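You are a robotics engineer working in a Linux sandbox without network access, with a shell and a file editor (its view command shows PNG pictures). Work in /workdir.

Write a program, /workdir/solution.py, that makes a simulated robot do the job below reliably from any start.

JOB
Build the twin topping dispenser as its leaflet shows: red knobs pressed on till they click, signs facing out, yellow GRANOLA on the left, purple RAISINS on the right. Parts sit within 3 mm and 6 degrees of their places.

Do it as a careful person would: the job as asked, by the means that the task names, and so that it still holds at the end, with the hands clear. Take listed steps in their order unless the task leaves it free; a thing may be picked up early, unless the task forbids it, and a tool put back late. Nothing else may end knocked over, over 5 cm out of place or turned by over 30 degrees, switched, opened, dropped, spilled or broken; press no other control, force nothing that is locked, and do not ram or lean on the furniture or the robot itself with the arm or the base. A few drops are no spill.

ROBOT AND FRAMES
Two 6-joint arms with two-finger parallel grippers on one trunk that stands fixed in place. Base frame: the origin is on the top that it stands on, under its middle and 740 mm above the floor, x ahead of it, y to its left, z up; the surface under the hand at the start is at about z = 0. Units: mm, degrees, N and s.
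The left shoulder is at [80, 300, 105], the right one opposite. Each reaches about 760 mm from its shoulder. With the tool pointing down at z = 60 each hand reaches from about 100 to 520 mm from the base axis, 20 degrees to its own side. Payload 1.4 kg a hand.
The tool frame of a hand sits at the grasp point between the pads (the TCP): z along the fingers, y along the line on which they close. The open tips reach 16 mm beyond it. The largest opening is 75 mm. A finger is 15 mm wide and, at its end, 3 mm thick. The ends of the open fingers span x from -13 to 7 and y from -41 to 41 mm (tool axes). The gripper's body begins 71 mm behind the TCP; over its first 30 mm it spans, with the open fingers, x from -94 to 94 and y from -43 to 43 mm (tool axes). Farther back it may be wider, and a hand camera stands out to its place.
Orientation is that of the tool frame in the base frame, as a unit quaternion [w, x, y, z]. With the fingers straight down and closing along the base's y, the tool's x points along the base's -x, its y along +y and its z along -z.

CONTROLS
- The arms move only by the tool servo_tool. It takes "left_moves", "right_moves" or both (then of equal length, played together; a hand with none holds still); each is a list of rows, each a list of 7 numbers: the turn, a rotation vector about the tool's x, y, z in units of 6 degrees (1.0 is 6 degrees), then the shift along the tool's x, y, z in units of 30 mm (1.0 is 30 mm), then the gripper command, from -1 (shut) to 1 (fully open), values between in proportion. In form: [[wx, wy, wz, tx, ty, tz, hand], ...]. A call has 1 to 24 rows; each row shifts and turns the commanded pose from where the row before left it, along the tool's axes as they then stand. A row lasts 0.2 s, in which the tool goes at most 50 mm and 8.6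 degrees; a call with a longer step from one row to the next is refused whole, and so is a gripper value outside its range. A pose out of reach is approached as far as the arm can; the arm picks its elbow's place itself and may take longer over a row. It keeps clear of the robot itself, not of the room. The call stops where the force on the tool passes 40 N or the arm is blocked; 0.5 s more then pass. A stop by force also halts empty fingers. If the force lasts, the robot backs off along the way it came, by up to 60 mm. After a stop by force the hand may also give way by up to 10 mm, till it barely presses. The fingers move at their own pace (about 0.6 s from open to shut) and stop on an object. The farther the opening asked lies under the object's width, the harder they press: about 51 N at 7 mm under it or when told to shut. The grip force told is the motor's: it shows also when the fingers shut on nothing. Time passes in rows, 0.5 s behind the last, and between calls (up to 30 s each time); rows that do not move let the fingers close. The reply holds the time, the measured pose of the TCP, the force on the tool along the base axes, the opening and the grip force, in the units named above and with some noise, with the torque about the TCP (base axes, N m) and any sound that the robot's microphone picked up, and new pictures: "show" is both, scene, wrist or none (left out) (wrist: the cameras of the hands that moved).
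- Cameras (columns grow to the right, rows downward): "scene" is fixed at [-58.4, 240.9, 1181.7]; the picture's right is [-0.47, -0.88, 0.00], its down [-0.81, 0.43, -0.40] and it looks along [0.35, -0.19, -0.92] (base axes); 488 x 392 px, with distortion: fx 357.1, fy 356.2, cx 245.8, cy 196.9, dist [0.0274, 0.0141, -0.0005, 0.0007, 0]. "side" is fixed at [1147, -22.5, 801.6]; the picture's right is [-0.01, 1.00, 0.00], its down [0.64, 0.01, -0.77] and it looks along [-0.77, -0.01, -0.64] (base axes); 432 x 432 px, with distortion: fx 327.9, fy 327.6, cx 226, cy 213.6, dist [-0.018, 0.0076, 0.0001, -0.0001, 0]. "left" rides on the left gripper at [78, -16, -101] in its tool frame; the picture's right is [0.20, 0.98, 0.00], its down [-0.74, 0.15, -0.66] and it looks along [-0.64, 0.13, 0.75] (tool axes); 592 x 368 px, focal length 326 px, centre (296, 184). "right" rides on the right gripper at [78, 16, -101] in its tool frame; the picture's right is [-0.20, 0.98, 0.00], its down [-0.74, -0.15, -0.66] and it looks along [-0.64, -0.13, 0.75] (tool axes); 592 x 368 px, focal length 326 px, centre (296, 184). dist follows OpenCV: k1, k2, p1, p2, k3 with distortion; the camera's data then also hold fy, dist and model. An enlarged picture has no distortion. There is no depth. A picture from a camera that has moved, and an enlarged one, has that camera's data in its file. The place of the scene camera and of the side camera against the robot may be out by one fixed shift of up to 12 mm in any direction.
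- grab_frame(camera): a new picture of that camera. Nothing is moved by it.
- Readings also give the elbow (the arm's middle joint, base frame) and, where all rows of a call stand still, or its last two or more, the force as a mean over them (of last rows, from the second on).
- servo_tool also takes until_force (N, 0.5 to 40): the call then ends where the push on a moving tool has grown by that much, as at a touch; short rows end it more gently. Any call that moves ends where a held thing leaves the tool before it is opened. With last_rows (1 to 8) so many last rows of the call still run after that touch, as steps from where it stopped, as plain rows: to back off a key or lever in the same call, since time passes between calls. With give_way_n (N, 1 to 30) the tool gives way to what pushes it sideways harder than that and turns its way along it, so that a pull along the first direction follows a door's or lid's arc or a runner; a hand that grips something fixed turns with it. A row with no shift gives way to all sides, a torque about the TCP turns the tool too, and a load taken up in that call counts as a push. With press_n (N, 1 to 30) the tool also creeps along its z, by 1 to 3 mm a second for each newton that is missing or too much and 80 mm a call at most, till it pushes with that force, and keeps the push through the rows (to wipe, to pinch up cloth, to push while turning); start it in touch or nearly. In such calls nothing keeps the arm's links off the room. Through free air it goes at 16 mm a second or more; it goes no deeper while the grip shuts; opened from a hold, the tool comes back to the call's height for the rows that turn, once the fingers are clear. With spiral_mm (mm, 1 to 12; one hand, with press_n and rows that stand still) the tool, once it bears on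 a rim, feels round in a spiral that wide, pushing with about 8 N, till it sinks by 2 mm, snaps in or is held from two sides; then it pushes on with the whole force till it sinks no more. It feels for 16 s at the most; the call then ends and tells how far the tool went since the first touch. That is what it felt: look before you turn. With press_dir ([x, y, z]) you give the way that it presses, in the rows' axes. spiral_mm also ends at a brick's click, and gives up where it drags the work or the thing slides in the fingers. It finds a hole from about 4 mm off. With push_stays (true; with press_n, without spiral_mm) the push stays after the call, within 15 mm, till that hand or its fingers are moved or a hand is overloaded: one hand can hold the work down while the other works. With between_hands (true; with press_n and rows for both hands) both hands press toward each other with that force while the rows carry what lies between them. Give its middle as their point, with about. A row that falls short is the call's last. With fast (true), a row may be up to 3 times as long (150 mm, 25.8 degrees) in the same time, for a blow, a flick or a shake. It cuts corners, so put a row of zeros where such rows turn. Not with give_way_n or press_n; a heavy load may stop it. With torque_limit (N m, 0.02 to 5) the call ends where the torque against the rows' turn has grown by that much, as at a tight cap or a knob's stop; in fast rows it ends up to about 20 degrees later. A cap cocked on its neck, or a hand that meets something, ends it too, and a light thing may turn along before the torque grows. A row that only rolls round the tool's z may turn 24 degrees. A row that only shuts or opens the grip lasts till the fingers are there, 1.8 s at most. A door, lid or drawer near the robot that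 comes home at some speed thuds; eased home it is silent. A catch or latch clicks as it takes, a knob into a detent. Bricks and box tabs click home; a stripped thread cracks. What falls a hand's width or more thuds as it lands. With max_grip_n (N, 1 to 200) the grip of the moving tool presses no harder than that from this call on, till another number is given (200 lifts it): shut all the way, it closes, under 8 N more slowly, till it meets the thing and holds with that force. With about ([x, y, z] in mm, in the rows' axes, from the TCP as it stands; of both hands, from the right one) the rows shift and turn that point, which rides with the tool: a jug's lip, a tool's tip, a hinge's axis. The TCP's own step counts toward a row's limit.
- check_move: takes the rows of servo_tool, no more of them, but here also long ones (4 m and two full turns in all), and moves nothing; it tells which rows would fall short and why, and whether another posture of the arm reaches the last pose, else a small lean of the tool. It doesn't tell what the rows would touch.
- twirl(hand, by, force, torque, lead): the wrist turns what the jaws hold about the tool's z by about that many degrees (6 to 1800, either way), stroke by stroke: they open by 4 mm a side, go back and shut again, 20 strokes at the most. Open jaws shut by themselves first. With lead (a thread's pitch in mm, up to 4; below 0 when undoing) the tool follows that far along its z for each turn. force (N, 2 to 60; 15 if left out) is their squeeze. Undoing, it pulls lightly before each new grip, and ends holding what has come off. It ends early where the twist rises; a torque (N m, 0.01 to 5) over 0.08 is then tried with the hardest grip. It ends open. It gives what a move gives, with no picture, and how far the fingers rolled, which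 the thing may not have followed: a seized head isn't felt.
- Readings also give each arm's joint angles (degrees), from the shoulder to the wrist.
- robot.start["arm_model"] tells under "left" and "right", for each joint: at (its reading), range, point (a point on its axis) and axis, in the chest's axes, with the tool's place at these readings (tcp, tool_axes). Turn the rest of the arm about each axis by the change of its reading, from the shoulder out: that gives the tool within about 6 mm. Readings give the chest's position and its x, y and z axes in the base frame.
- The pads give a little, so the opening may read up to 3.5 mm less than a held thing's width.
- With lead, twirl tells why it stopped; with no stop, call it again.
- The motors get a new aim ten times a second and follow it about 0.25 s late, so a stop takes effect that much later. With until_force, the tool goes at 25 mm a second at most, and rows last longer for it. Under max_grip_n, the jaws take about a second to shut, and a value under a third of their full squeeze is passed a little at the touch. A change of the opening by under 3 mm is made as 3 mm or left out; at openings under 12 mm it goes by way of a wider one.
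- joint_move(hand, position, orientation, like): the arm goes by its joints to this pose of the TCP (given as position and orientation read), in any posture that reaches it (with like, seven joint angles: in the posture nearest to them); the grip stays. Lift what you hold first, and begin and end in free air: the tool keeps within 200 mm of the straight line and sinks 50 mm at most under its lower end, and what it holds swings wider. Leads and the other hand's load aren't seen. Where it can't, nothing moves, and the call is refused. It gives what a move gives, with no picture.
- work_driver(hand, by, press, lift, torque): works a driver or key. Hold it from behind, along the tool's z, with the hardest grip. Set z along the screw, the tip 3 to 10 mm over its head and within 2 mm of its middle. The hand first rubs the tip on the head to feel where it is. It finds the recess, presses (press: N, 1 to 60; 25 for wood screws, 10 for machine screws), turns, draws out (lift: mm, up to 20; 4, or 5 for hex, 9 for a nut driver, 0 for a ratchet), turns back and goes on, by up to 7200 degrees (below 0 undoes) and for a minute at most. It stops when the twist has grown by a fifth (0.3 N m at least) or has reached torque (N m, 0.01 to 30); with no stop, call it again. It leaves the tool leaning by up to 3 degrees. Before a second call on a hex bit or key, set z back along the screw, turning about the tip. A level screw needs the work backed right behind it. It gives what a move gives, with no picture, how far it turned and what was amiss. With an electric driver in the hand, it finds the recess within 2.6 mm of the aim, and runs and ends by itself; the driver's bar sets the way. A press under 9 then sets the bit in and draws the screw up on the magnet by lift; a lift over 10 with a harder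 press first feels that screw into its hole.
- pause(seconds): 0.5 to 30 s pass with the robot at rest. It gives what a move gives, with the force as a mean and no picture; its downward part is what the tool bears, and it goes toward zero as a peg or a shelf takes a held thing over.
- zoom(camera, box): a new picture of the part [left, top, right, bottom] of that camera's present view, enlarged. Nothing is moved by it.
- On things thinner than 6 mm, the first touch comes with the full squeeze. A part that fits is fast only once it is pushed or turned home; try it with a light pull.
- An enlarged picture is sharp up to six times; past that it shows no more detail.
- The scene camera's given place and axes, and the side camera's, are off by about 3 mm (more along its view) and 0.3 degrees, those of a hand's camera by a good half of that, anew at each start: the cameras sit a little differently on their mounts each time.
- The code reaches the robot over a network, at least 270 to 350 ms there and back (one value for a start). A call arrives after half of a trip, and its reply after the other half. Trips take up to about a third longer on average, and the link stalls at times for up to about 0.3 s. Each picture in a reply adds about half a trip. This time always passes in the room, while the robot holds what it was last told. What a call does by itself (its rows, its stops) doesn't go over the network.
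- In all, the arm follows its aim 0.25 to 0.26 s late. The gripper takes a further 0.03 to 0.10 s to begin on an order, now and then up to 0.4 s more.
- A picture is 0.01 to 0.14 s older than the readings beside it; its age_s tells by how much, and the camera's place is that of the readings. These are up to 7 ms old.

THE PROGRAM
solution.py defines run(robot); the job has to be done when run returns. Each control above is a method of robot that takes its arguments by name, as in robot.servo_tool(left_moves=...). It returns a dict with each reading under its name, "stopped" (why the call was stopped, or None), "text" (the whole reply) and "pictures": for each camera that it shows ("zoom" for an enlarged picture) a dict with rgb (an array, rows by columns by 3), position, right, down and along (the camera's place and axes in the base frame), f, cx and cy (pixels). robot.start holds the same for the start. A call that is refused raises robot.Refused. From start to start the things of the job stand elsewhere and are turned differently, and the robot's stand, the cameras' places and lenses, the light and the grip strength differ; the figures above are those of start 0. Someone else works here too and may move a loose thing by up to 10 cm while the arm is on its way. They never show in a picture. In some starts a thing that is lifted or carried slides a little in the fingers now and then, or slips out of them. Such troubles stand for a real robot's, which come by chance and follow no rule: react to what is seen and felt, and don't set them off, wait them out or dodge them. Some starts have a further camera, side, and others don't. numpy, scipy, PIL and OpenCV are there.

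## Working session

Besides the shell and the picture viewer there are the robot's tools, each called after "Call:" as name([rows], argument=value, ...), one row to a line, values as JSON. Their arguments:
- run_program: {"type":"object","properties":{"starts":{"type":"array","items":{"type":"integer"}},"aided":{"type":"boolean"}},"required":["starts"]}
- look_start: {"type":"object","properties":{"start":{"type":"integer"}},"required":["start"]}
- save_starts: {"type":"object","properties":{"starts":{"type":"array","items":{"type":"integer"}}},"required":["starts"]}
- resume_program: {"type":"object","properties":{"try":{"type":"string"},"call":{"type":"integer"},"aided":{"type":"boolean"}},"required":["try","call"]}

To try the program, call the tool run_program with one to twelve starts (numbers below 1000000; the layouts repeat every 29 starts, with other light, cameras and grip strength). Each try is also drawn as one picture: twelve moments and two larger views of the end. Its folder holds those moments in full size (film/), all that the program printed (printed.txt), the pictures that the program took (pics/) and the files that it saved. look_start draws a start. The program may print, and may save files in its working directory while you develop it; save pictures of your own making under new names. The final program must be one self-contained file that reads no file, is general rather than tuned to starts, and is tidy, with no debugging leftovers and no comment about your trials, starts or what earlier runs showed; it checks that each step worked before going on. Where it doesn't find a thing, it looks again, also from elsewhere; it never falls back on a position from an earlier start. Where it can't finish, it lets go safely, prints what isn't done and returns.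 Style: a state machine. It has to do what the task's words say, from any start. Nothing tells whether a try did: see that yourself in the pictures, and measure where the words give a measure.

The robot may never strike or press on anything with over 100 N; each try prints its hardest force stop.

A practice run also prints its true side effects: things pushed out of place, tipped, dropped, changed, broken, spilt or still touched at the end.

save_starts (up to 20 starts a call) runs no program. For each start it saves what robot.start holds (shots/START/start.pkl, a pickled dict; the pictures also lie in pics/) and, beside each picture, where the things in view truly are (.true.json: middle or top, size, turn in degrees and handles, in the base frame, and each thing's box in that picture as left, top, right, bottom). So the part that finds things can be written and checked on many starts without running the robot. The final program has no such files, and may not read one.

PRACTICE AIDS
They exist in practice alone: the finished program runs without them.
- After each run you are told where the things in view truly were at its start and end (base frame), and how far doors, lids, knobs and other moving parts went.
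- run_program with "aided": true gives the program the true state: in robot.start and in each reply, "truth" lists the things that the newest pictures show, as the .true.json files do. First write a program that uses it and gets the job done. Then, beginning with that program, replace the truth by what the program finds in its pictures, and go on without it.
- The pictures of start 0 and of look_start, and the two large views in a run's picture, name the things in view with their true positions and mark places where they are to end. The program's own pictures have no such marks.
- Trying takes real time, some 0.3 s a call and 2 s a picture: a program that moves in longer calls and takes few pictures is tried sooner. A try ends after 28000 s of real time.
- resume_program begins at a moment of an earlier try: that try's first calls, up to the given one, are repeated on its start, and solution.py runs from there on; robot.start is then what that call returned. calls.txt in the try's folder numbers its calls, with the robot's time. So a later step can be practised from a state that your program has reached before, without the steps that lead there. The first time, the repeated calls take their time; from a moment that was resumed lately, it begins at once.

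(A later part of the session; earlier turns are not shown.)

```bash
cd /workdir && cat src/h_plan.py
```

```text
# ---------------------------------------------------------------- room, routes and holds

ROOMY, BERTH = 45.0, 14.0
CLUTTER_HEIGHT = 170.0
STAND_OFF = 28.0
LIFT = np.array(downward((20, 10, 5)), float)
VIA_POSTURES = np.array([(-10, 85, 60), (-15, 68, 55), (-25, 55, 45), (10, 55, 55), (-45, 92, 75)], float)


def ball_gaps(balls, others):
    """For each ball, the gap to the nearest of the other balls."""
    a, b = balls[..., :3], others[..., :3]
    square = (a ** 2).sum(-1)[..., None] - 2 * a @ np.swapaxes(b, -1, -2) + (b ** 2).sum(-1)[..., None, :]
    return (np.sqrt(np.maximum(square, 0)) - others[..., None, :, 3]).min(-1) - balls[..., 3]


def thing_gaps(balls, things):
    """For each ball, the gap to the nearest of the things, up to ROOMY."""
    rows = balls.reshape(-1, 4)
    gap, size = np.full(len(rows), ROOMY), (rows[:, :3] ** 2).sum(1)
    for thing in things:
        middle = thing.middle
        near = np.flatnonzero(size - 2 * rows[:, :3] @ middle + middle @ middle < (thing.shape.radius + ROOMY + rows[:, 3]) ** 2)
        if len(near):
            distance = thing.shape.distance(apply(inv(thing.pose), rows[near, :3]))
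            gap[near] = np.minimum(gap[near], distance - rows[near, 3])
    return gap.reshape(balls.shape[:-1])


def skin_balls(shape):
    return np.c_[shape.skin, np.zeros(len(shape.skin))]


def backward(tools, out=Z):
    """The direction in which an open hand comes away from a hold."""
    return unit(out - tools[..., :3, 2])


def stand_off(arm, tool, out=Z):
    """The pose of an open hand that has come away from a hold, as far as the arm lets it."""
    tools = np.array([moved(tool, way * backward(tool, out)) for way in np.linspace(STAND_OFF, 12, 5)])
    return tools[np.argmax(np.minimum(leeway(arm.solve(tools)), 0.5))]


def lifted(q, via, share):
    """Postures with the shoulder, elbow and wrist bent by a share toward those of a via."""
    return q + share * np.isin(range(6), (1, 2, 3)) * (np.r_[0, via, 0, 0] - q)


def spare(width, letting_go=False):
    """The opening with which a hand comes to or leaves a thing of this width."""
    return np.clip(width + (9 if letting_go else 18), NARROWEST, WIDEST)


class Chart:
    """Where the scene camera has seen bare table, and where something unknown of up to CLUTTER_HEIGHT."""

    LOW, CELL, SIZE = np.array([-400.0, -1200.0]), 4.0, (400, 600)
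    UNSEEN, BARE, TAKEN = range(3)

    def __init__(self, camera):
        self.camera, self.cells = camera, np.full(self.SIZE, self.UNSEEN, np.uint8)
        self.measure()

    def measure(self):
        taken = np.uint8(self.cells == self.TAKEN)
        bulky = cv2.morphologyEx(taken, cv2.MORPH_OPEN, cv2.getStructuringElement(cv2.MORPH_ELLIPSE, (11, 11)))
        self.distances = {name: self.CELL * cv2.distanceTransform(np.uint8(free), cv2.DIST_L2, 3).clip(0, 999)
                          for name, free in dict(taken=taken == 0, bulky=bulky == 0, doubtful=self.cells == self.BARE).items()}

    def update(self, view, things):
        """What the robot hides in this view stays as it was."""
        own = np.zeros(view.sight.shape, np.uint8)
        for thing in things:
            outline = view.project(apply(thing.pose, thing.shape.hull))[0]
            cv2.fillConvexPoly(own, cv2.convexHull(outline.round().astype(np.int32)), 1)
        own, robot = cv2.dilate(own, np.ones((13, 13))), cv2.dilate(np.uint8(view.sight < 9999), np.ones((21, 21)))
        known = robot | own
        levels = cv2.GaussianBlur(view.levels(), (0, 0), 1.0)
        slope = np.hypot(cv2.Sobel(levels, -1, 1, 0), cv2.Sobel(levels, -1, 0, 1)).max(2) / 8
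        marks, _ = ndimage.label((slope > max(2.2, 7 * view.grain())) & (known == 0))
        busy = cv2.dilate(np.uint8((np.bincount(marks.ravel()) > 25)[marks] & (marks > 0)), np.ones((7, 7)))
        areas, _ = ndimage.label((busy | known) == 0)
        rim = cv2.dilate(own, np.ones((5, 5))) > own
        touching = np.bincount(areas[rim], minlength=areas.max() + 1) > 20
        blobs, _ = ndimage.label(~(touching[areas] & (areas > 0)) & (known == 0))
        hugging = np.bincount(blobs[rim], minlength=blobs.max() + 1)
        free = (np.bincount(blobs.ravel()) < 300 + 14 * hugging)[blobs] | (blobs == 0)
        seen = np.uint8(np.where(robot, self.UNSEEN, np.where(free, self.BARE, self.TAKEN)))
        grid = np.dstack([np.moveaxis(np.indices(self.SIZE), 0, -1) * self.CELL + self.LOW, np.zeros(self.SIZE)])
        cells = cv2.remap(seen, np.float32(view.project(grid)[0]), None, cv2.INTER_NEAREST, borderValue=self.TAKEN)
        self.cells = np.where(cells == self.UNSEEN, self.cells, cells)
        self.measure()

    def gaps(self, balls, what="taken"):
        """For each ball, how far it is at least from unknown things, from the bulky ones alone, or from all that is
        doubtful, unseen table included."""
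        eye = self.camera.pose[:3, 3]
        scale = eye[2] / np.maximum(eye[2] - balls[..., 2], 100)
        shadow = eye[:2] + (balls[..., :2] - eye[:2]) * scale[..., None]
        i, j = np.moveaxis(np.clip((shadow - self.LOW) / self.CELL + 0.5, 0, np.subtract(self.SIZE, 1)).astype(int), -1, 0)
        aside = self.distances[what][i, j] / scale
        if what != "doubtful":
            aside = np.maximum(aside, 130 - np.hypot(balls[..., 0] - 60, np.abs(balls[..., 1]) - 300))
        return np.maximum(aside, balls[..., 2] - CLUTTER_HEIGHT) - balls[..., 3]


class Bench:
    """What stands on the table, and how much room that leaves to the arms."""

    def __init__(self, rig):
        self.rig, self.kinds, self.things = rig, make_kinds(), []
        self.random, self.daring = np.random.default_rng(0), 0.0
        self.taboo, self.chart, self.lost, self.busy = [], Chart(rig.cameras["scene"]), [], np.zeros((0, 3))

    def all(self, name):
        return [t for t in self.things if t.kind.name == name]

    @property
    def stand(self):
        return self.all("stand")[0]

    def body_gaps(self, arm, balls):
        """For each posture, the gap between the arm and the rest of the robot, leaving out the other arm."""
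        hand, links = balls[..., :-LINK_COUNT:2, :], balls[..., -LINK_COUNT:, :]
        keep_out = np.vstack([MAST, PLATES + (0, 0, 0, 4), COLUMNS + (0, 0, 0, BERTH - self.daring)])
        return np.min([ball_gaps(hand, keep_out).min(-1),
                       ball_gaps(hand, links[..., :len(LINK_BALLS[1]), :]).min(-1) + 3 + self.daring / 2,
                       ball_gaps(links, MAST).min(-1) + 10], axis=0)

    def rooms(self, arm, q):
        """For each posture, the least gaps from the arm and its load to the things, to the body and to the other arm."""
        balls = arm.balls(q, arm.opening if arm.load is None else arm.gap)
        other = self.rig.arms[OTHER[arm.name]]
        if arm.load is not None:
            balls = np.concatenate([carry(arm.frames(q)[..., 6, :, :] @ arm.load.local, skin_balls(arm.load.shape)), balls], -2)
        return np.stack([self.table_gaps(arm, balls), self.body_gaps(arm, balls),
                         ball_gaps(balls[..., ::2, :], other.balls(other.q, other.gap)[::2]).min(-1) - 15], -1)

    def room(self, arm, q):
        return self.rooms(arm, q).min(-1)

    def table_gaps(self, arm, balls):
        """For each posture, the gap between an arm's balls and the table with all that stands on it. The shoulder
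        hardly moves and needs less room."""
        gaps = np.minimum(thing_gaps(balls, [t for t in self.things if t is not arm.load]), balls[..., 2] - balls[..., 3])
        gaps[..., -LINK_COUNT] += 25
        return np.minimum(gaps, np.maximum(self.chart.gaps(balls) + 15, 12)).min(-1)

    def shortfall(self, arm, corners, ends, margin):
        """By how much a way misses the margin, which may shrink toward the ends to the room that is there."""
        q = np.vstack([corners[0], paced(arm, corners, 20)])
        if leeway(q).min() < min(leeway(q[[0, -1]]).min(), 2) - 0.5:
            return np.inf
        way = np.cumsum(np.r_[0, np.linalg.norm(np.diff(arm.reading_at(q)[:, :3, 3], axis=0), axis=1)])[:, None]
        need = np.minimum(np.minimum(ends[0] + margin / 200 * way, ends[1] + margin / 200 * (way[-1] - way)) - 2, margin)
        return (need - self.rooms(arm, q)).max()

    def escape(self, arm, start, swing):
        """Grow a tree of small steps out of a tight spot till the way up, and outward by swing degrees, is free."""
        nodes, parents, needs, tried = [start], [0], [np.minimum(self.rooms(arm, start[None])[0] - 1.5, 14)], np.zeros(1)
        for _ in range(40):
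            q = np.array(nodes)
            above = lifted(q, VIA_POSTURES[2], 1)
            above[:, 0] = np.clip(above[:, 0] + swing * SIDE[arm.name], -140, 140)
            worth = np.linalg.norm(q - above, axis=1) - 2 * np.min(needs, axis=1) + 6 * tried + self.random.normal(0, 2, len(q))
            chosen = np.argsort(worth)[:8]
            k = chosen[0]
            if self.shortfall(arm, [q[k], above[k]], (needs[k] + 2, ROOMY), 14) <= 0:
                corners = [above[k]]
                while k:
                    corners.append(q[k])
                    k = parents[k]
                return corners[::-1]
            tried[chosen] += 1
            source = np.repeat(chosen, 10)
            step = self.random.normal(0, (1.6, 1.6, 2, 3.5, 3.5, 5), (len(source), 6)) + 2 * unit(above - q)[source]
            rooms = self.rooms(arm, q[source] + np.multiply.outer((0.5, 1), step))
            good = np.flatnonzero((rooms > np.array(needs)[source]).all((0, 2)) & (leeway(q[source] + step) > 1.5))
            nodes += list(q[source[good]] + step[good])
            parents += list(source[good])
            needs += [np.clip(rooms[1, i] - 5, needs[source[i]], 14) for i in good]
            tried = np.pad(tried, (0, len(good)))
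        return [start]

    def arch(self, arm, start, goal, margin):
        """The corners of the shortest and, with a load, lowest way over the via postures that keeps the margin, or None."""
        ends, shares = self.rooms(arm, np.array([start, goal])), (0, 0.15, 0.3, 0.6, 1)
        routes = [[start, goal]]
        for via, a, b in itertools.product(VIA_POSTURES, shares, shares):
            routes += [[start, *(lifted(q, via, share) for q, share in ((start, a), (goal, b)) if share), goal]] * bool(a + b)
        routes.sort(key=lambda corners: np.linalg.norm(np.diff(corners, axis=0), axis=1).sum()
                    + 0.3 * arm.reading_at(np.array(corners))[:, 2, 3].max() * (arm.load is not None))
        return next((corners[1:] for corners in routes if self.shortfall(arm, corners, ends, margin) <= 0), None)

    def route(self, arm, goal):
        """Corners in joint space that lead the arm to the goal with room to spare, climbing no higher than it must."""
        corners = self.arch(arm, arm.goal, goal, 26)
        if corners:
            return corners
        for swing in (0, 40):
            ways = [[q, *self.escape(arm, q, swing)] for q in (arm.goal, goal)]
            for share, margin in ((0, 22), (0.2, 22), (0.45, 22), (1, 11)):
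                up, down = ([*way[:-1], way[-2] + share * (way[-1] - way[-2])] for way in ways)
                corners = self.arch(arm, up[-1], down[-1], margin)
                if corners:
                    return up[1:] + corners + down[-2::-1]
        raise Setback(f"the {arm.name} arm finds no free way")

    def viewpoints(self, arm, point, near, far):
        """Postures from which the arm's camera has the point in its picture beyond the fingers, and its places."""
        q = self.random.uniform((-120, -60, 30, -20, -75, -110), (120, 75, 160, 88, 75, 110), (12000, 6))
        cameras = arm.frames(q)[:, 6] @ arm.camera.local
        eyes = cameras[:, :3, 3].copy()
        along, distance = unit(point - eyes), np.linalg.norm(point - eyes, axis=1)
        right = unit(cross(cameras[:, :3, 1], along))
        cameras[:, :3, :3] = np.stack([right, cross(along, right), along], -1)
        aims = np.array([turn(X, -15) @ turn(Y, a) for a in (-22, -11, 0, 11, 22)])
        q = arm.solve(cameras @ aims[np.arange(len(q)) % len(aims)] @ inv(arm.camera.local))
        good = (leeway(q) > 6) & (distance > near) & (distance < far) & (along[:, 2] < -0.05) & (eyes[:, 2] > 70)
        return q[good], eyes[good]

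    def exposure(self, eye, points, balls, but):
        """How many of the points neither the things nor the balls keep from an eye."""
        points = points[~shadowed(eye, points, balls)]
        return (~obscured(eye, points, [t for t in self.things if t is not but])).sum()

    def vantage(self, arm, points, near, far, liking, postures=None):
        """The cost of the best posture from which the arm's camera sees the points, and that posture. Liking rates
        the lines of sight; the other arm is to be left room for its postures."""
        other, point = self.rig.arms[OTHER[arm.name]], points.mean(0)
        busy = other.balls(np.array([other.goal] if postures is None else postures), other.gap)
        q, eyes = self.viewpoints(arm, point, near, far)
        frame, eye = point + 40 * np.vstack([np.eye(3), -np.eye(3)]), arm.camera.pose[:3, 3]
        covered = any(f.shape.hides(apply(inv(f.pose), eye), apply(inv(f.pose), frame)).any() for f in arm.fingers)
        if postures is not None and self.rig.sees(arm.name, frame) > 0.9 and not covered:
            q, eyes = np.vstack([q, arm.goal]), np.vstack([eyes, eye])
        way = np.linalg.norm(q - arm.goal, axis=1)
        cost = np.linalg.norm(eyes - point, axis=1) / far - liking(unit(eyes - point)) + np.minimum(way / 40, 0.6) + way / 400 \
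            + np.maximum(150 - SIDE[arm.name] * eyes[:, 1], 0) / 200 * (postures is not None)
        screens = [t for t in self.things if t is not other.load and norm(t.middle - point) > 20]
        index = np.argsort(cost + 2 * obscured(point, eyes, screens))[:500]
        index = index[ball_gaps(arm.balls(q[index], arm.gap)[:, ::3], busy.reshape(-1, 4)[::3]).min(1, initial=999) > 75][:200]
        room = self.room(arm, q[index])
        index = index[room > np.clip(room.max(initial=0) - 5, 18, 30)][:60]
        blockers = np.vstack([busy[-1], FURNITURE])
        costs = [cost[k] - 4 * self.exposure(eyes[k], points, blockers, other.load) / len(points) for k in index]
        return (min(costs), q[index[np.argmin(costs)]]) if costs else (np.inf, arm.goal)

    def base_of(self, kind, station):
        return next((base for base in self.all(kind.base) if base.station == station is not None), None)

    def seat(self, kind, station):
        """Where a part belongs, following the part that it sits on."""
        place, base = self.stand.pose @ shift(STATIONS[station], 0, 0), self.base_of(kind, station)
        if base is None:
            return place @ kind.seat
        own = base.kind.twin(base.pose, place @ base.kind.seat) @ inv(base.kind.seat)
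        step = (apply(own, kind.seat[:3, 3]) - apply(place, kind.seat[:3, 3])) * ((0.5, 0.5, 1) if kind.name == "cover" else 1)
< truncated lines 262-283 >
... []
        worth = np.where(gap > min(12, gap.max() - 1), gap, -999)
        worth -= np.maximum(200 - np.linalg.norm(grid[:, None, :2] - self.busy[:, :2], axis=2).min(1, initial=999), 0)
        while len(spots) < count and worth.max() > -500:
            middle = 1 if len(spots) < 4 else 0.1
            spots.append(grid[np.argmax(worth - middle * 0.25 * np.abs(grid[:, 1]) - 0.1 * np.abs(grid[:, 0] - 300)), :2])
            worth[np.linalg.norm(grid[:, :2] - spots[-1], axis=1) < 90] = -999
        return spots


class Site:
    """A place where a thing may be taken or left. For each arm and hold it tells the cost, and the twin pose of the
    thing and the way that suit best."""

    def __init__(self, bench, thing, holds, pose=None, station=None, ways=None):
        kind = thing.kind
        self.bench, self.thing, self.station = bench, thing, station
        self.others = [t for t in bench.things if t is not thing]
        self.own_ways = ways is None and station is not None
        self.pose = pose if station is None else bench.seat(kind, station) @ (kind.lean if self.own_ways else np.eye(4))
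        self.ways = ways = kind.ways if self.own_ways else LIFT if ways is None else ways
        if station is not None:
            ways = ways @ bench.stand.pose[:3, :3].T
        self.out = unit(ways[0, -3] - ways[0, -2])
        self.lenience = 3.0 * (np.arange(len(holds)) == 0) * thing.carried
        poses, widths, costs = (np.array(c) for c in zip(*holds))
        twin, way, hold = np.indices((len(kind.symmetry), len(ways), len(holds))).reshape(3, -1)
        tools = self.pose @ kind.symmetry[twin] @ poses[hold]
        self.shoving = plan_push(bench, thing, station, 17).cost if self.own_ways and kind.name == "pan" else 0
        extra = 0.5 * costs[hold] + np.array([self.way_cost(w) for w in ways])[way]
        total = np.array([self.rate(arm, tools, widths[hold], ways[way], hold, extra) for arm in bench.rig.arms.values()])
        total = total.reshape(2, -1, len(holds))
        self.cost, best = total.min(1), total.argmin(1)
        self.twin, self.way = kind.symmetry[best // len(ways)], best % len(ways)

    def way_cost(self, way):
        """A high release costs a little and a short one a push; the load has to pass the loose things and start in free air."""
        if not self.own_ways:
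            return 0.0
        balls = carry(np.array([moved(self.pose, o) for o in np.linspace(way[0], way[1], 5)]), skin_balls(self.thing.shape))
        loose = [t for t in self.others if t.parent is None and t is not self.bench.stand]
        gap = min(thing_gaps(balls, loose).min(), thing_gaps(balls[0], self.others).min() + 4,
                  ball_gaps(balls, FURNITURE).min())
        push = 4 + min(self.shoving, 60) if norm(way[-1, :2]) > 8 else 0
        return 0.08 * way[-1, 2] + push + (max(15 - gap, 0) / 8) ** 2 if gap > 4 else np.inf

    def rate(self, arm, tools, widths, ways, holds, extra):
        bench, held = self.bench, moved(tools, ways[:, -1])
        index = np.flatnonzero((tools[:, 2, 2] < 0.3) & np.isfinite(extra))
        index = index[leeway(arm.solve(held[index])) > 0.5]
        away, offsets = backward(tools[index], self.out), ways[index]
        stops = [moved(held[index], d * away) for d in (0, 12, STAND_OFF)] \
            + [moved(tools[index], offset) for offset in (offsets[:, 0], offsets[:, :2].mean(1), offsets[:, 1], offsets[:, -1])]
        q = arm.solve(np.stack(stops, 1))
        least = (leeway(q) + bench.daring * np.array([0, 0.15, 0.5, 0, 0, 0, 0])).min(1)
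        sight = apply(inv(arm.mount), (self.pose[:3, 3] - tools[index, :3, 3])[:, None] @ tools[index, :3, :3])[:, 0]
        cost = extra[index] + (np.maximum(16 - least, 0) / 9) ** 2 + (q[:, 0, 5] / 130) ** 2 + (q[:, 0, 4] / 110) ** 2 \
            + 2 * ramp(np.abs(sight[:, 1]) / sight[:, 2].clip(1), 0.4, 0.8) ** 2
        if self.own_ways and self.thing.kind.name == "knob":
            led = q[:, 0] + arm.bend(q[:, 0], self.pose[:3, 3]) @ bench.stand.pose[:3, :3] @ (26 * THRUST)
            cost += (np.maximum(np.maximum(led - HIGH, LOW - led).max(1), 0) / 7) ** 2 \
                + 5 * ramp(-bench.body_gaps(arm, arm.balls(led, 0.0)), -15, 20)
        for failed in (posture for who, posture in bench.taboo if who is arm):
            cost += 6 * np.exp(-((q - failed) ** 2).sum(-1).min(1) / 15 ** 2)
        opening = np.where(np.arange(len(stops)) < 3, spare(widths[index], self.station is not None)[:, None],
                           np.where(widths[index] > 0, widths[index], NARROWEST)[:, None])
        keep = least > 2 - np.maximum(self.lenience[holds[index]] / 2, bench.daring / 16)
        for part in (slice(0, 1), slice(1, None)):
            if part.start:
                keep &= best_few(np.where(keep, cost, np.inf), holds[index], 6)
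            index, q, cost, opening = index[keep], q[keep], cost[keep], opening[keep]
            balls = arm.balls(q[:, part], opening[:, part])
            slack = np.minimum(balls[..., 3], 12) / 2
            gap = (thing_gaps(balls, self.others) - slack).min((1, 2), initial=99)
            gap = np.minimum(gap, bench.body_gaps(arm, balls).min(1) - 3)
            floor = (balls[..., 2] - balls[..., 3] - slack).min((1, 2), initial=99)
            own = balls[:, :3 - part.start, :-LINK_COUNT]
            local = apply(inv(self.pose), own[..., :3] - ways[index, -1, None, None])
            fits = (self.thing.shape.distance(local) - own[..., 3]).min((1, 2), initial=99) > 0.7
            cost += 0.7 * (np.maximum(8 - gap, 0) / 5) ** 2
            for what, most, start in (("taken", 3, -8), ("bulky", 9, 0)):
                cost += most * ramp(-bench.chart.gaps(balls, what).min((1, 2), initial=99), start, 30)
            lenience = self.lenience[holds[index]]
            keep = (gap + lenience > 0.5) & (floor + lenience > -0.5) & (fits | (lenience > 0))
        total = np.full(len(tools), np.inf)
        total[index[keep]] = cost[keep]
        return total


def best_few(cost, groups, count):
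    """Which costs are among the lowest few of their group."""
    order = np.lexsort((cost, groups))
    rank = np.arange(len(order)) - np.searchsorted(groups[order], groups[order])
    return (rank < count)[np.argsort(order)]


class Move:
    """One arm takes a thing with one hold at one site and leaves it at another."""

    def __init__(self, cost, source, target, side, number, holds):
        self.cost, self.thing, self.target = cost, target.thing, target
        self.arm = list(target.bench.rig.arms.values())[side]
        self.hold, self.width = holds[number][:2]
        self.twin = target.twin[side, number]
        self.way = target.ways[target.way[side, number]]
        if target.own_ways:
            self.twin = self.thing.kind.lean @ self.twin
        if source is not None:
            self.hold, self.twin = source.twin[side, number] @ self.hold, self.twin @ inv(source.twin[side, number])


RELAY_COST = 4.0


def plan_push(bench, thing, station, short):
    """The move in which a hand pushes a pan home."""
    holds, start = thing.kind.pushes, -short - 6
    way = np.array([(0, start, 20), (0, start, 0), (0, start / 2, 0), (0, 0, 0)])
    site = Site(bench, thing, holds, station=station, ways=way[None])
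    return Move(site.cost.min(), None, site, *np.unravel_index(site.cost.argmin(), site.cost.shape), holds)


def attitudes_down():
    return np.array([around @ turn(Y, 180 - lean) @ roll for lean in range(5, 78, 12)
                     for around in turns(Z, 18) for roll in turns(Z, 12)])


def plan_drop(bench, arm):
    """A tool pose in which the load, however it hangs, is as upright as may be and just above a free spot."""
    load, attitudes = arm.load, attitudes_down()
    hang = attitudes @ load.local
    bottom = carry(hang, skin_balls(load.shape))[..., 2].min(1)
    hand = carry(attitudes, arm.hand_balls(arm.gap + 12))
    lowest = np.minimum((hand[..., 2] - hand[..., 3]).min(1) - 2, bottom)
    middles = hang[:, :2, :3] @ load.shape.middle + hang[:, :2, 3]
    tools = np.concatenate([moved(attitudes, np.c_[spot - middles, 2 - lowest]) for spot in bench.free_spots(load)])
    cost = np.resize(0.3 * (bottom - lowest) - 10 * hang[:, 2, 2], len(tools))
    q = arm.solve(np.stack([tools, moved(tools, STAND_OFF * Z)], 1))
    order = np.argsort(cost)
    order = order[leeway(q[order]).min(1) > 5][:300]
    order = order[bench.room(arm, q[order, 1]) > 12]
    if not len(order):
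        raise Setback(f"there is no place for the {load.kind.name}")
    return tools[order[0]]


def plan_brace(bench, pusher, posture, station):
    """Tool poses, fingertips and forces with which one arm can hold the stand down while the other presses a knob,
    the best first."""
    arm, knob = bench.rig.arms[OTHER[pusher.name]], bench.seat(bench.kinds["knob"], station)[:3, 3]
    lead = pusher.bend(posture, knob) @ bench.stand.pose[:3, :3] @ THRUST
    busy = pusher.balls(posture + np.outer((0, 18, 36), lead), 40.0).reshape(-1, 4)
    spots = np.array([(x, y, 85) for x in (-116, 0, 116) for y in (-22, 10, 42)] + [(x, -68, 9) for x in (-120, 0, 120)], float)
    worth = (1 - 0.55 * ramp(np.abs(spots[:, 0] - 1.5 * STATIONS[station]), 0, 230)) * (1 - 0.3 * ramp(spots[:, 1], 0, 50))
    attitudes = attitudes_down()
    fingers = carry(attitudes, arm.hand_balls(0.0)[:2 * len(FINGER_BALLS)])
    lowest = fingers[np.arange(len(fingers)), np.argmin(fingers[..., 2] - fingers[..., 3], axis=1)]
    spot, attitude = np.indices((len(spots), len(attitudes))).reshape(2, -1)
    tips = apply(bench.stand.pose, spots)[spot]
    tools = moved(attitudes[attitude], tips - lowest[attitude, :3] + lowest[attitude, 3:] * Z)
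    q = arm.solve(np.stack([moved(tools, 9 * Z), moved(tools, STAND_OFF * Z)], 1))
    index = np.flatnonzero(leeway(q).min(1) > 4)
    bend = -arm.bend(q[index, 0], tips[index])[..., 2]
    force = np.minimum(22 / np.abs(bend).max(1), 25)
    led = q[index, 0] + 1.4 * force[:, None] * bend
    cost = (np.maximum(10 - leeway(led), 0) / 6) ** 2 + (q[index, 0, 5] / 130) ** 2 - worth[spot[index]] * force / 4
    order = np.argsort(cost)
    order = order[(cost[order] < -0.5) & (leeway(led[order]) > 1)]
    for part in np.array_split(order, len(order) // 40 + 1):
        for postures in (led, q[index, 0], q[index, 1]):
            balls = arm.balls(postures[part], 0.0)[:, ::2]
            gaps = ball_gaps(balls, busy[::2]) + 40 * (np.linalg.norm(balls[..., :3] - arm.shoulder[:3, 3], axis=2) < 120)
            part = part[gaps.min(1, initial=99) > 28]
        balls = arm.balls(q[index[part]], 0.0)
        part = part[np.all(np.minimum(bench.table_gaps(arm, balls), bench.body_gaps(arm, balls)) > (6.5, 10), axis=1)]
        part = part[bench.body_gaps(arm, arm.balls(led[part], 0.0)) > 0]
        if len(part):
            yield tools[index[part[0]]], tips[index[part[0]]], force[part[0]]


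def plan_move(bench, thing, station, carrier=None, width=None, patience=6.0):
    """The first move that brings the thing to its seat, by way of the table if it has to be taken anew.
    With no station, the move that puts it on a free spot."""
    holds = thing.kind.holds if carrier is None else [(inv(thing.local), width, 0.0)]
    source = Site(bench, thing, holds, thing.pose) if carrier is None else None
    taking = source.cost if source else np.array([[0 if arm is carrier else np.inf] for arm in bench.rig.arms.values()])

    def best_move(target, rest):
        total = taking + target.cost[:, :len(taking.T)] + rest
        return Move(total.min(), source, target, *np.unravel_index(total.argmin(), total.shape), holds)

    def spots():
        return [Site(bench, thing, holds, flat(x, y, yaw) @ rest) for x, y in bench.free_spots(thing)
                for rest in (thing.kind.rests if thing.tumbled else thing.kind.perches) for period in [thing.kind.period(rest)]
                for yaw in np.arange(0, period - 1, 45 if period > 180 else 30)]

    if station is None:
        return min((best_move(site, 0) for site in spots()), key=lambda move: move.cost)
    seat = Site(bench, thing, holds, station=station)
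    direct, unbraced = best_move(seat, 0), np.zeros((2, 1))
    if thing.kind.name == "knob" and np.isfinite(direct.cost):
        if not next(plan_brace(bench, direct.arm, direct.arm.solve(seat.pose @ direct.twin @ direct.hold), station), None):
            unbraced[list(SIDE).index(direct.arm.name)] = 2 * RELAY_COST
            direct = best_move(seat, unbraced)
    penalty = RELAY_COST * (1 + thing.relays + (thing.kind.name in SIGNS))
    if direct.cost < patience + penalty - RELAY_COST or np.isinf(taking).all():
        return direct
    if carrier is not None:
        holds = holds + thing.kind.holds
        seat = Site(bench, thing, holds, station=station)
    relays = spots()
    costs = np.array([site.cost.ravel() for site in relays])
    rest = (costs + (seat.cost + unbraced).ravel()).min(1) + penalty
    hops = np.array([(costs + row).min(1) for row in costs]) + penalty
    for _ in range(2):
        rest = np.minimum(rest, (hops + rest).min(1))
    return min([direct] + [best_move(site, value) for site, value in zip(relays, rest)], key=lambda move: move.cost)


def plan_rescue(bench):
    """A move for a sign or cover that the hoppers, once in their seats, would shut off from both hands; or None."""
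    def cost(thing):
        return Site(bench, thing, thing.kind.holds, thing.pose).cost.min()

    hoppers, bench.busy = bench.all("hopper"), bench.stand.middle[None]
    for thing in [t for name in (*SIGNS, "cover") for t in bench.all(name) if t.parent is None and not t.relays]:
        with bench.supposing(hoppers[0], 0), bench.supposing(hoppers[-1], 1):
            later = cost(thing)
        if later > 2 * RELAY_COST:
            move = plan_move(bench, thing, None)
            if move.cost < later - RELAY_COST:
                return move
    bench.busy = np.zeros((0, 3))
    return None


def plan_clearing(bench, plan, cost, thing, station):
    """A move that takes away the loose part which makes a plan cost so much, or None."""
    bench.busy = np.array([thing.middle, apply(bench.seat(thing.kind, station), thing.shape.middle)])
    options = []
    loose = [t for t in bench.things if t.parent is None or t.kind.name == "cover" and thing.parent is not None]
    for blocker in [t for t in loose if t is not thing and t.kind.holds and t.relays < 3]:
        if np.linalg.norm(bench.busy - blocker.middle, axis=1).min() < 150 + blocker.shape.radius:
            things, bench.things = bench.things, [t for t in bench.things if t is not blocker]
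            eased, bench.things = plan().cost, things
            if eased + 2 * RELAY_COST < cost:
                move = plan_move(bench, blocker, None)
                options.append((eased + move.cost + 2 * RELAY_COST, move))
    total, move = min(options, key=lambda pair: pair[0], default=(np.inf, None))
    return move if total < cost else None
```

```bash
cd /workdir && cat src/e_arm.py && sed -n 260,285p src/h_plan.py
```

```text
# ---------------------------------------------------------------- the arms

LOW = np.array([-148.0, -88.0, 22.0, -89.0, -84.0, -119.0])
HIGH = np.array([148.0, 118.0, 175.0, 89.0, 84.0, 119.0])
LINKS = np.array([[0, 0, 0], [20, 0, 0], [0, 0, 264], [245, 0, 60], [74, 0, 0], [0, 0, 0]], float)
JOINT_AXES = (2, 1, 1, 1, 2, 0)
TOOL = shift(166.3, 0, -44) @ turn(Y, 90)
WIDEST, NARROWEST = 75.0, 14.0
BASE_DOUBT = (0.5, 0.6, 0.1, 10, 6, 2.5)
JOINT_DOUBT = (0.8, 0.6, 0.6, 2.8, 2.3, 3.5)
MOUNT_DOUBT = (0.2, 0.2, 0.2, 1.2, 1.2, 1.2)
FRICTION = np.array([0.13, 0.24, 0.3, 0.3, 0.18, 0.16])
STIFFNESS = 1000 * np.array([80, 80, 80, 10, 10, 10])
WOBBLE = np.array([0.25, 0.25, 0.25, 1.0, 1.0, 1.0])


def link_steps(q):
    """Each link's pose in the link before it, for joint angles of any leading shape."""
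    a = np.radians(np.asarray(q, float) - (0, 0, 90, 0, 0, 0))
    step = np.zeros(a.shape + (4, 4))
    step[..., :3, 3], step[..., 3, 3] = LINKS, 1
    for k, axis in enumerate(JOINT_AXES):
        i, j = (axis + 1) % 3, (axis + 2) % 3
        step[..., k, axis, axis] = 1
        step[..., k, i, i] = step[..., k, j, j] = np.cos(a[..., k])
        step[..., k, j, i], step[..., k, i, j] = np.sin(a[..., k]), -np.sin(a[..., k])
    return step


def frames(base, q, tool=TOOL):
    """Poses of the six links and the tool."""
    chain = list(itertools.accumulate(np.moveaxis(link_steps(q), -3, 0), np.matmul, initial=base))[1:]
    return np.stack(chain + [chain[-1] @ tool], -3)


def inverse(T):
    """Joint angles for tool poses seen from the shoulder; NaN where the arm is too short."""
    x, y, z = T[..., :3, 0], T[..., :3, 1], T[..., :3, 2]
    wrist = T[..., :3, 3] - TOOL[0, 3] * z + TOOL[2, 3] * x
    heading = np.arctan2(wrist[..., 1], wrist[..., 0])
    c, s = np.cos(heading), np.sin(heading)
    swing = np.arcsin(np.clip(c * z[..., 1] - s * z[..., 0], -1, 1))
    pitch = np.arctan2(-z[..., 2], c * z[..., 0] + s * z[..., 1])
    pitch = np.where(pitch < -np.pi / 2, pitch + 2 * np.pi, pitch)
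    up = np.stack([np.sin(pitch) * c, np.sin(pitch) * s, np.cos(pitch)], -1)
    roll = np.arctan2((y * up).sum(-1), -(x * up).sum(-1))
    u = np.hypot(wrist[..., 0], wrist[..., 1]) - LINKS[1, 0] - LINKS[4, 0] * np.cos(pitch)
    v = wrist[..., 2] + LINKS[4, 0] * np.sin(pitch)
    upper, fore, span = LINKS[2, 2], norm(LINKS[3]), np.hypot(u, v)
    cosine = (upper ** 2 + span ** 2 - fore ** 2) / (2 * upper * span)
    lean = np.arctan2(u, v) - np.arccos(np.where(np.abs(cosine) <= 1, cosine, np.nan))
    slope = np.arctan2(upper * np.cos(lean) - v, u - upper * np.sin(lean)) + np.arctan2(LINKS[3, 2], LINKS[3, 0])
    return np.degrees(np.stack([heading, lean, slope - lean + np.pi / 2, pitch - slope, swing, roll], -1))


def leeway(q):
    """Degrees to the nearest joint limit or to a wrist over the first axis; negative if out of reach."""
    lean, slope, pitch = np.moveaxis(np.radians(np.cumsum(q[..., 1:4], -1) - (0, 90, 90)), -1, 0)
    out = LINKS[1, 0] + LINKS[2, 2] * np.sin(lean) + LINKS[3, 0] * np.cos(slope) + LINKS[3, 2] * np.sin(slope) \
        + LINKS[4, 0] * np.cos(pitch)
    return np.nan_to_num(np.minimum(np.minimum(q - LOW, HIGH - q).min(-1), (out - 68) / 5), nan=-99.0)


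def row_of_balls(first, last, radius, count):
    return np.c_[np.linspace(first, last, count), np.full(count, radius)]


def finger_balls():
    """Balls (x, y, z, r) that fill the finger on the side of +y when the gripper is shut."""
    rows = ((14, -8, 2, 3), (9, -14, 2.5, 3), (3, -22, 3.3, 3), (-4, -30, 4.2, 3), (-12, -37, 5.3, 3),
            (-22, -45, 6.6, 3), (-34, -57, 8.3, 4), (-48, -76, 10, 4), (-63, -97, 12, 5))
    return np.vstack([row_of_balls((x + r, r, z), (7 - r, r, z), r, count) for z, x, r, count in rows])


def body_balls(camera):
    rails = [row_of_balls((-85, y, -75), (-4, y, -75), 17, 4) for y in (-29, 0, 29)]
    head = camera + (5, 0, -7)
    return np.vstack(rails + [row_of_balls((-44, 0, -105), (-44, 0, -165), 35, 3), [(-82, 0, -98, 20), (*head, 21)],
                              row_of_balls((-8, 5, -117), head - (22, 0, 0), 9, 5)])


FINGER_BALLS = finger_balls()
LINK_BALLS = {1: row_of_balls((0, 0, 0), (0, 0, 264), (50, 44, 40, 39, 40, 45, 50), 7),
              2: row_of_balls((35, 0, 55), (245, 0, 60), (48, 43, 39, 39, 43, 46), 6),
              3: np.vstack([row_of_balls((74, 0, 35), (74, 0, 72), 44, 2), [(30, 0, 45, 48)]])}
LINK_COUNT = sum(len(balls) for balls in LINK_BALLS.values())
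MAST = np.vstack([[(0, 0, 10, 58)], row_of_balls((0, 0, 60), (-119, 4, 658), 36, 14), [(-119, 4, 700, 55)]])
PLATES = np.vstack([row_of_balls((60, y - 80, -18), (60, y + 80, -18), 48, 5) for y in (300, -300)])
COLUMNS = np.vstack([row_of_balls((60, y, 40), (60, y, 90), 52, 2) for y in (300, -300)])
FURNITURE = np.vstack([MAST, PLATES, COLUMNS])


class Arm:
    """One arm: what it reads, what it was last told, and where its hand truly is."""

    def __init__(self, name, belief, start, finger, guarded):
        self.name, self.belief, self.guarded = name, belief, guarded
        self.shoulder = shift(60, 300 * SIDE[name], 105)
        self.base = parent = Node(self.shoulder)
        belief.doubt(self.base, BASE_DOUBT)
        self.links, self.joints = [], []
        for axis, spread in zip(JOINT_AXES, JOINT_DOUBT):
            self.links.append(Node(np.eye(4), parent))
            parent = Node(np.eye(4), self.links[-1], basis=np.eye(6)[:, [axis]])
            self.joints.append(parent)
            belief.doubt(parent, [spread])
        self.hand = Node(TOOL, parent)
        belief.doubt(self.hand, WOBBLE)
        reading = quaternion_pose(start[name + "_position"], start[name + "_orientation"])
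        camera = camera_pose(start["pictures"][name])
        self.picture_bias = camera[:3, 3] - apply(reading, (78, -16 * SIDE[name], -101))
        self.mount = inv(reading) @ moved(camera, -self.picture_bias)
        self.camera = Node(self.mount, self.hand)
        belief.doubt(self.camera, MOUNT_DOUBT)
        self.fingers = [Node(mirror(1, side), self.hand, finger) for side in (1, -1)]
        self.body = body_balls(self.mount[:3, 3])
        self.q, self.load, self.opening, self.trail = np.zeros(6), None, WIDEST, []
        self.jolted = self.adrift = False
        self.read(start)
        self.rest()

    def rest(self):
        """Take it that the robot's command for this arm is where the arm is."""
        self.aim, self.goal, self.trim, self.heading = self.reading, self.q, np.zeros(6), np.zeros(6)

    def catch_up(self):
        """The robot's own command may come away from the aim, most of all at a stop. In free air the reading tells how."""
        due, (spin, slide) = self.reading_at(self.goal + self.trim), (1, 1) if self.adrift else (0.2, 0.35)
        error = twist(inv(due) @ self.reading)
        self.aim, self.adrift = self.aim @ untwist(error * np.repeat((spin, slide), 3)), False

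    def commands(self, path):
        """Poses that lead the hand through joint readings: friction makes each joint trail in the way it last went."""
        leads, self.trim = [], self.trim * np.exp(-norm(path[-1] - self.goal) / 150)
        for step in np.diff([self.q, *path], axis=0):
            self.heading = np.clip(self.heading + step / (0.25 * FRICTION), -1, 1)
            leads.append(FRICTION * self.heading)
        return self.trimmed(path + leads)

    def trimmed(self, q):
        """The poses to ask for, so that the soft joints come to these readings under the load."""
        if self.load is not None:
            middles = (self.frames(q)[:, 6] @ self.load.local @ shift(self.load.shape.middle))[:, :3, 3]
            q = q + self.load.kind.weight * self.bend(q, middles)[..., 2]
        return self.reading_at(np.clip(q + self.trim, LOW - 0.5, HIGH + 0.5))

    def read(self, reply):
        self.gap, self.force = reply[self.name + "_finger_gap"], np.array(reply[self.name + "_wrist_force"])
        self.stand_at(quaternion_pose(reply[self.name + "_position"], reply[self.name + "_orientation"]))
        for finger, side in zip(self.fingers, (1, -1)):
            finger.local = shift(0, side * self.gap / 2, 0) @ mirror(1, side)

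    def read_picture(self, picture):
        self.stand_at(moved(camera_pose(picture), -self.picture_bias) @ inv(self.mount))

    def stand_at(self, reading):
        """Take a new reading of the tool; what the joints' offsets don't explain fades with the way gone."""
        q = inverse(inv(self.shoulder) @ reading)
        q = self.q if np.isnan(q).any() else q
        keep = np.exp(-0.005 - norm(q - self.q) / 40)
        self.q, self.reading = q, reading
        self.hand.local = blend(TOOL, self.hand.local, keep)
        self.belief.doubt(self.hand, WOBBLE * np.sqrt(1 - keep ** 2), keep)
        for link, step in zip(self.links, link_steps(q)):
            link.local = step

    def lag(self):
        """How many mm the hand still lacks to its goal."""
        return apart(self.reading_at(self.goal), self.reading)[0]

    def stray(self):
        """How far the load, or else the fingers, are from where the goal has them."""
        points = FINGER_BALLS[:15, :3] if self.load is None else apply(self.load.local, self.load.shape.skin)
        return float(np.linalg.norm(apply(self.reading_at(self.goal), points) - apply(self.reading, points), axis=1).mean())

    def offsets(self):
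        return np.array([rotvec(joint.local)[axis] for joint, axis in zip(self.joints, JOINT_AXES)])

    def solve(self, T):
        """The joint readings at which the hand truly has these poses."""
        return inverse(inv(self.base.pose) @ T @ inv(self.hand.local) @ TOOL) - self.offsets()

    def frames(self, q):
        return frames(self.base.pose, q + self.offsets(), self.hand.local)

    def reading_at(self, q):
        return frames(self.shoulder, q)[..., 6, :, :]

    def bend(self, q, point):
        """By how many degrees each joint's command has to lead for each newton that is pushed through a point."""
        F = self.frames(q)
        axes = np.stack([F[..., k, :3, axis] for k, axis in enumerate(JOINT_AXES)], -2)
        return np.degrees(cross(axes, point[..., None, :] - F[..., :6, :3, 3])) / STIFFNESS[:, None]

    def hand_balls(self, gap):
        """Balls (x, y, z, r) of the hand in its own frame, for openings of any leading shape."""
        finger = FINGER_BALLS + np.multiply.outer(np.asarray(gap) / 2, (0, 1, 0, 0))[..., None, :]
        body = np.broadcast_to(self.body, finger.shape[:-2] + self.body.shape)
        return np.concatenate([finger, finger * (1, -1, 1, 1), body], -2)

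    def balls(self, q, gap):
        """Balls of the hand and then of the links, in the base frame."""
        F = self.frames(q)
        parts = [(6, self.hand_balls(gap)), *LINK_BALLS.items()]
        return np.concatenate([carry(F[..., k, :, :], balls) for k, balls in parts], -2)

    def berth(self, q):
        """For each posture, the gap that is left before the robot bars it. It goes by its readings and an open hand."""
        F = frames(self.shoulder, q)
        hand, upper, fore = (carry(F[..., k, :, :], balls) for k, balls in ((6, self.hand_balls(WIDEST)), (1, LINK_BALLS[1]), (2, LINK_BALLS[2])))
        hand[..., 3] -= np.where(hand[..., 3] > 15, 3, 0)
        balls = np.concatenate([hand, fore + (0, 0, 0, 5)], -2)
        return np.minimum((self.guarded.distance(balls[..., :3]) - balls[..., 3]).min(-1), ball_gaps(hand, upper).min(-1))


class Push:
    """An arm that bears on a point. Each soft joint is led by just what the force takes, so the hand keeps its attitude."""

    def __init__(self, arm, point):
        self.arm, self.point, self.rest, self.start, self.bend = arm, point, arm.goal, arm.q, arm.bend(arm.goal, point)
        self.lead, self.trail = np.nan_to_num(inverse(inv(arm.shoulder) @ arm.aim) - arm.goal), arm.trail

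    def goals(self, force, sways):
        """The joint readings to aim at, making up for what the arm and the work have yielded, with the line of the
        force shifted by each of the sways."""
        lost = np.linalg.lstsq(self.bend, self.arm.q - self.start, rcond=None)[0]
        lost *= min(0.6 * norm(force) / (norm(lost) + 1e-9), 1)
        leads = [self.arm.bend(self.rest, self.point + sway) @ (force + lost) for sway in sways]
        return np.clip(self.rest + leads, LOW + 1 - self.lead, HIGH - 1 - self.lead)


def carry(T, balls):
    centres = balls[..., :3] @ np.swapaxes(T[..., :3, :3], -1, -2) + T[..., None, :3, 3]
    return np.concatenate([centres, np.broadcast_to(balls[..., 3:], centres.shape[:-1] + (1,))], -1)

        own = base.kind.twin(base.pose, place @ base.kind.seat) @ inv(base.kind.seat)
        step = (apply(own, kind.seat[:3, 3]) - apply(place, kind.seat[:3, 3])) * ((0.5, 0.5, 1) if kind.name == "cover" else 1)
        yaw = 0 if base.kind.name == "wheel" else yaw_of(inv(place) @ own)
        at = apply(place, kind.seat[:3, 3]) + step
        seat = place @ turn(Z, yaw) @ kind.seat
        return moved(seat, at - seat[:3, 3])

    @contextlib.contextmanager
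    def supposing(self, thing, station):
        """For a while, take a part to be in its seat."""
        local, thing.pose = thing.local, self.seat(thing.kind, station)
        try:
            yield
        finally:
            thing.local = local

    def free_spots(self, thing, count=7):
        """Spots on the table, far apart, with room for the thing and a hand."""
        grid = np.array([(x, y, 25, 0) for x in range(100, 561, 20) for y in range(-640, 641, 20)], float)
        others = [t for t in self.things if t is not thing]
        size = 0.8 * thing.shape.radius + norm(thing.shape.middle[:2])
        gap = np.min([thing_gaps(grid + (0, 0, 0, size), others), ball_gaps(grid, FURNITURE) - size - 25,
                      self.chart.gaps(grid, "doubtful") - size - 10], axis=0)
        spots = []
        worth = np.where(gap > min(12, gap.max() - 1), gap, -999)
        worth -= np.maximum(200 - np.linalg.norm(grid[:, None, :2] - self.busy[:, :2], axis=2).min(1, initial=999), 0)
```

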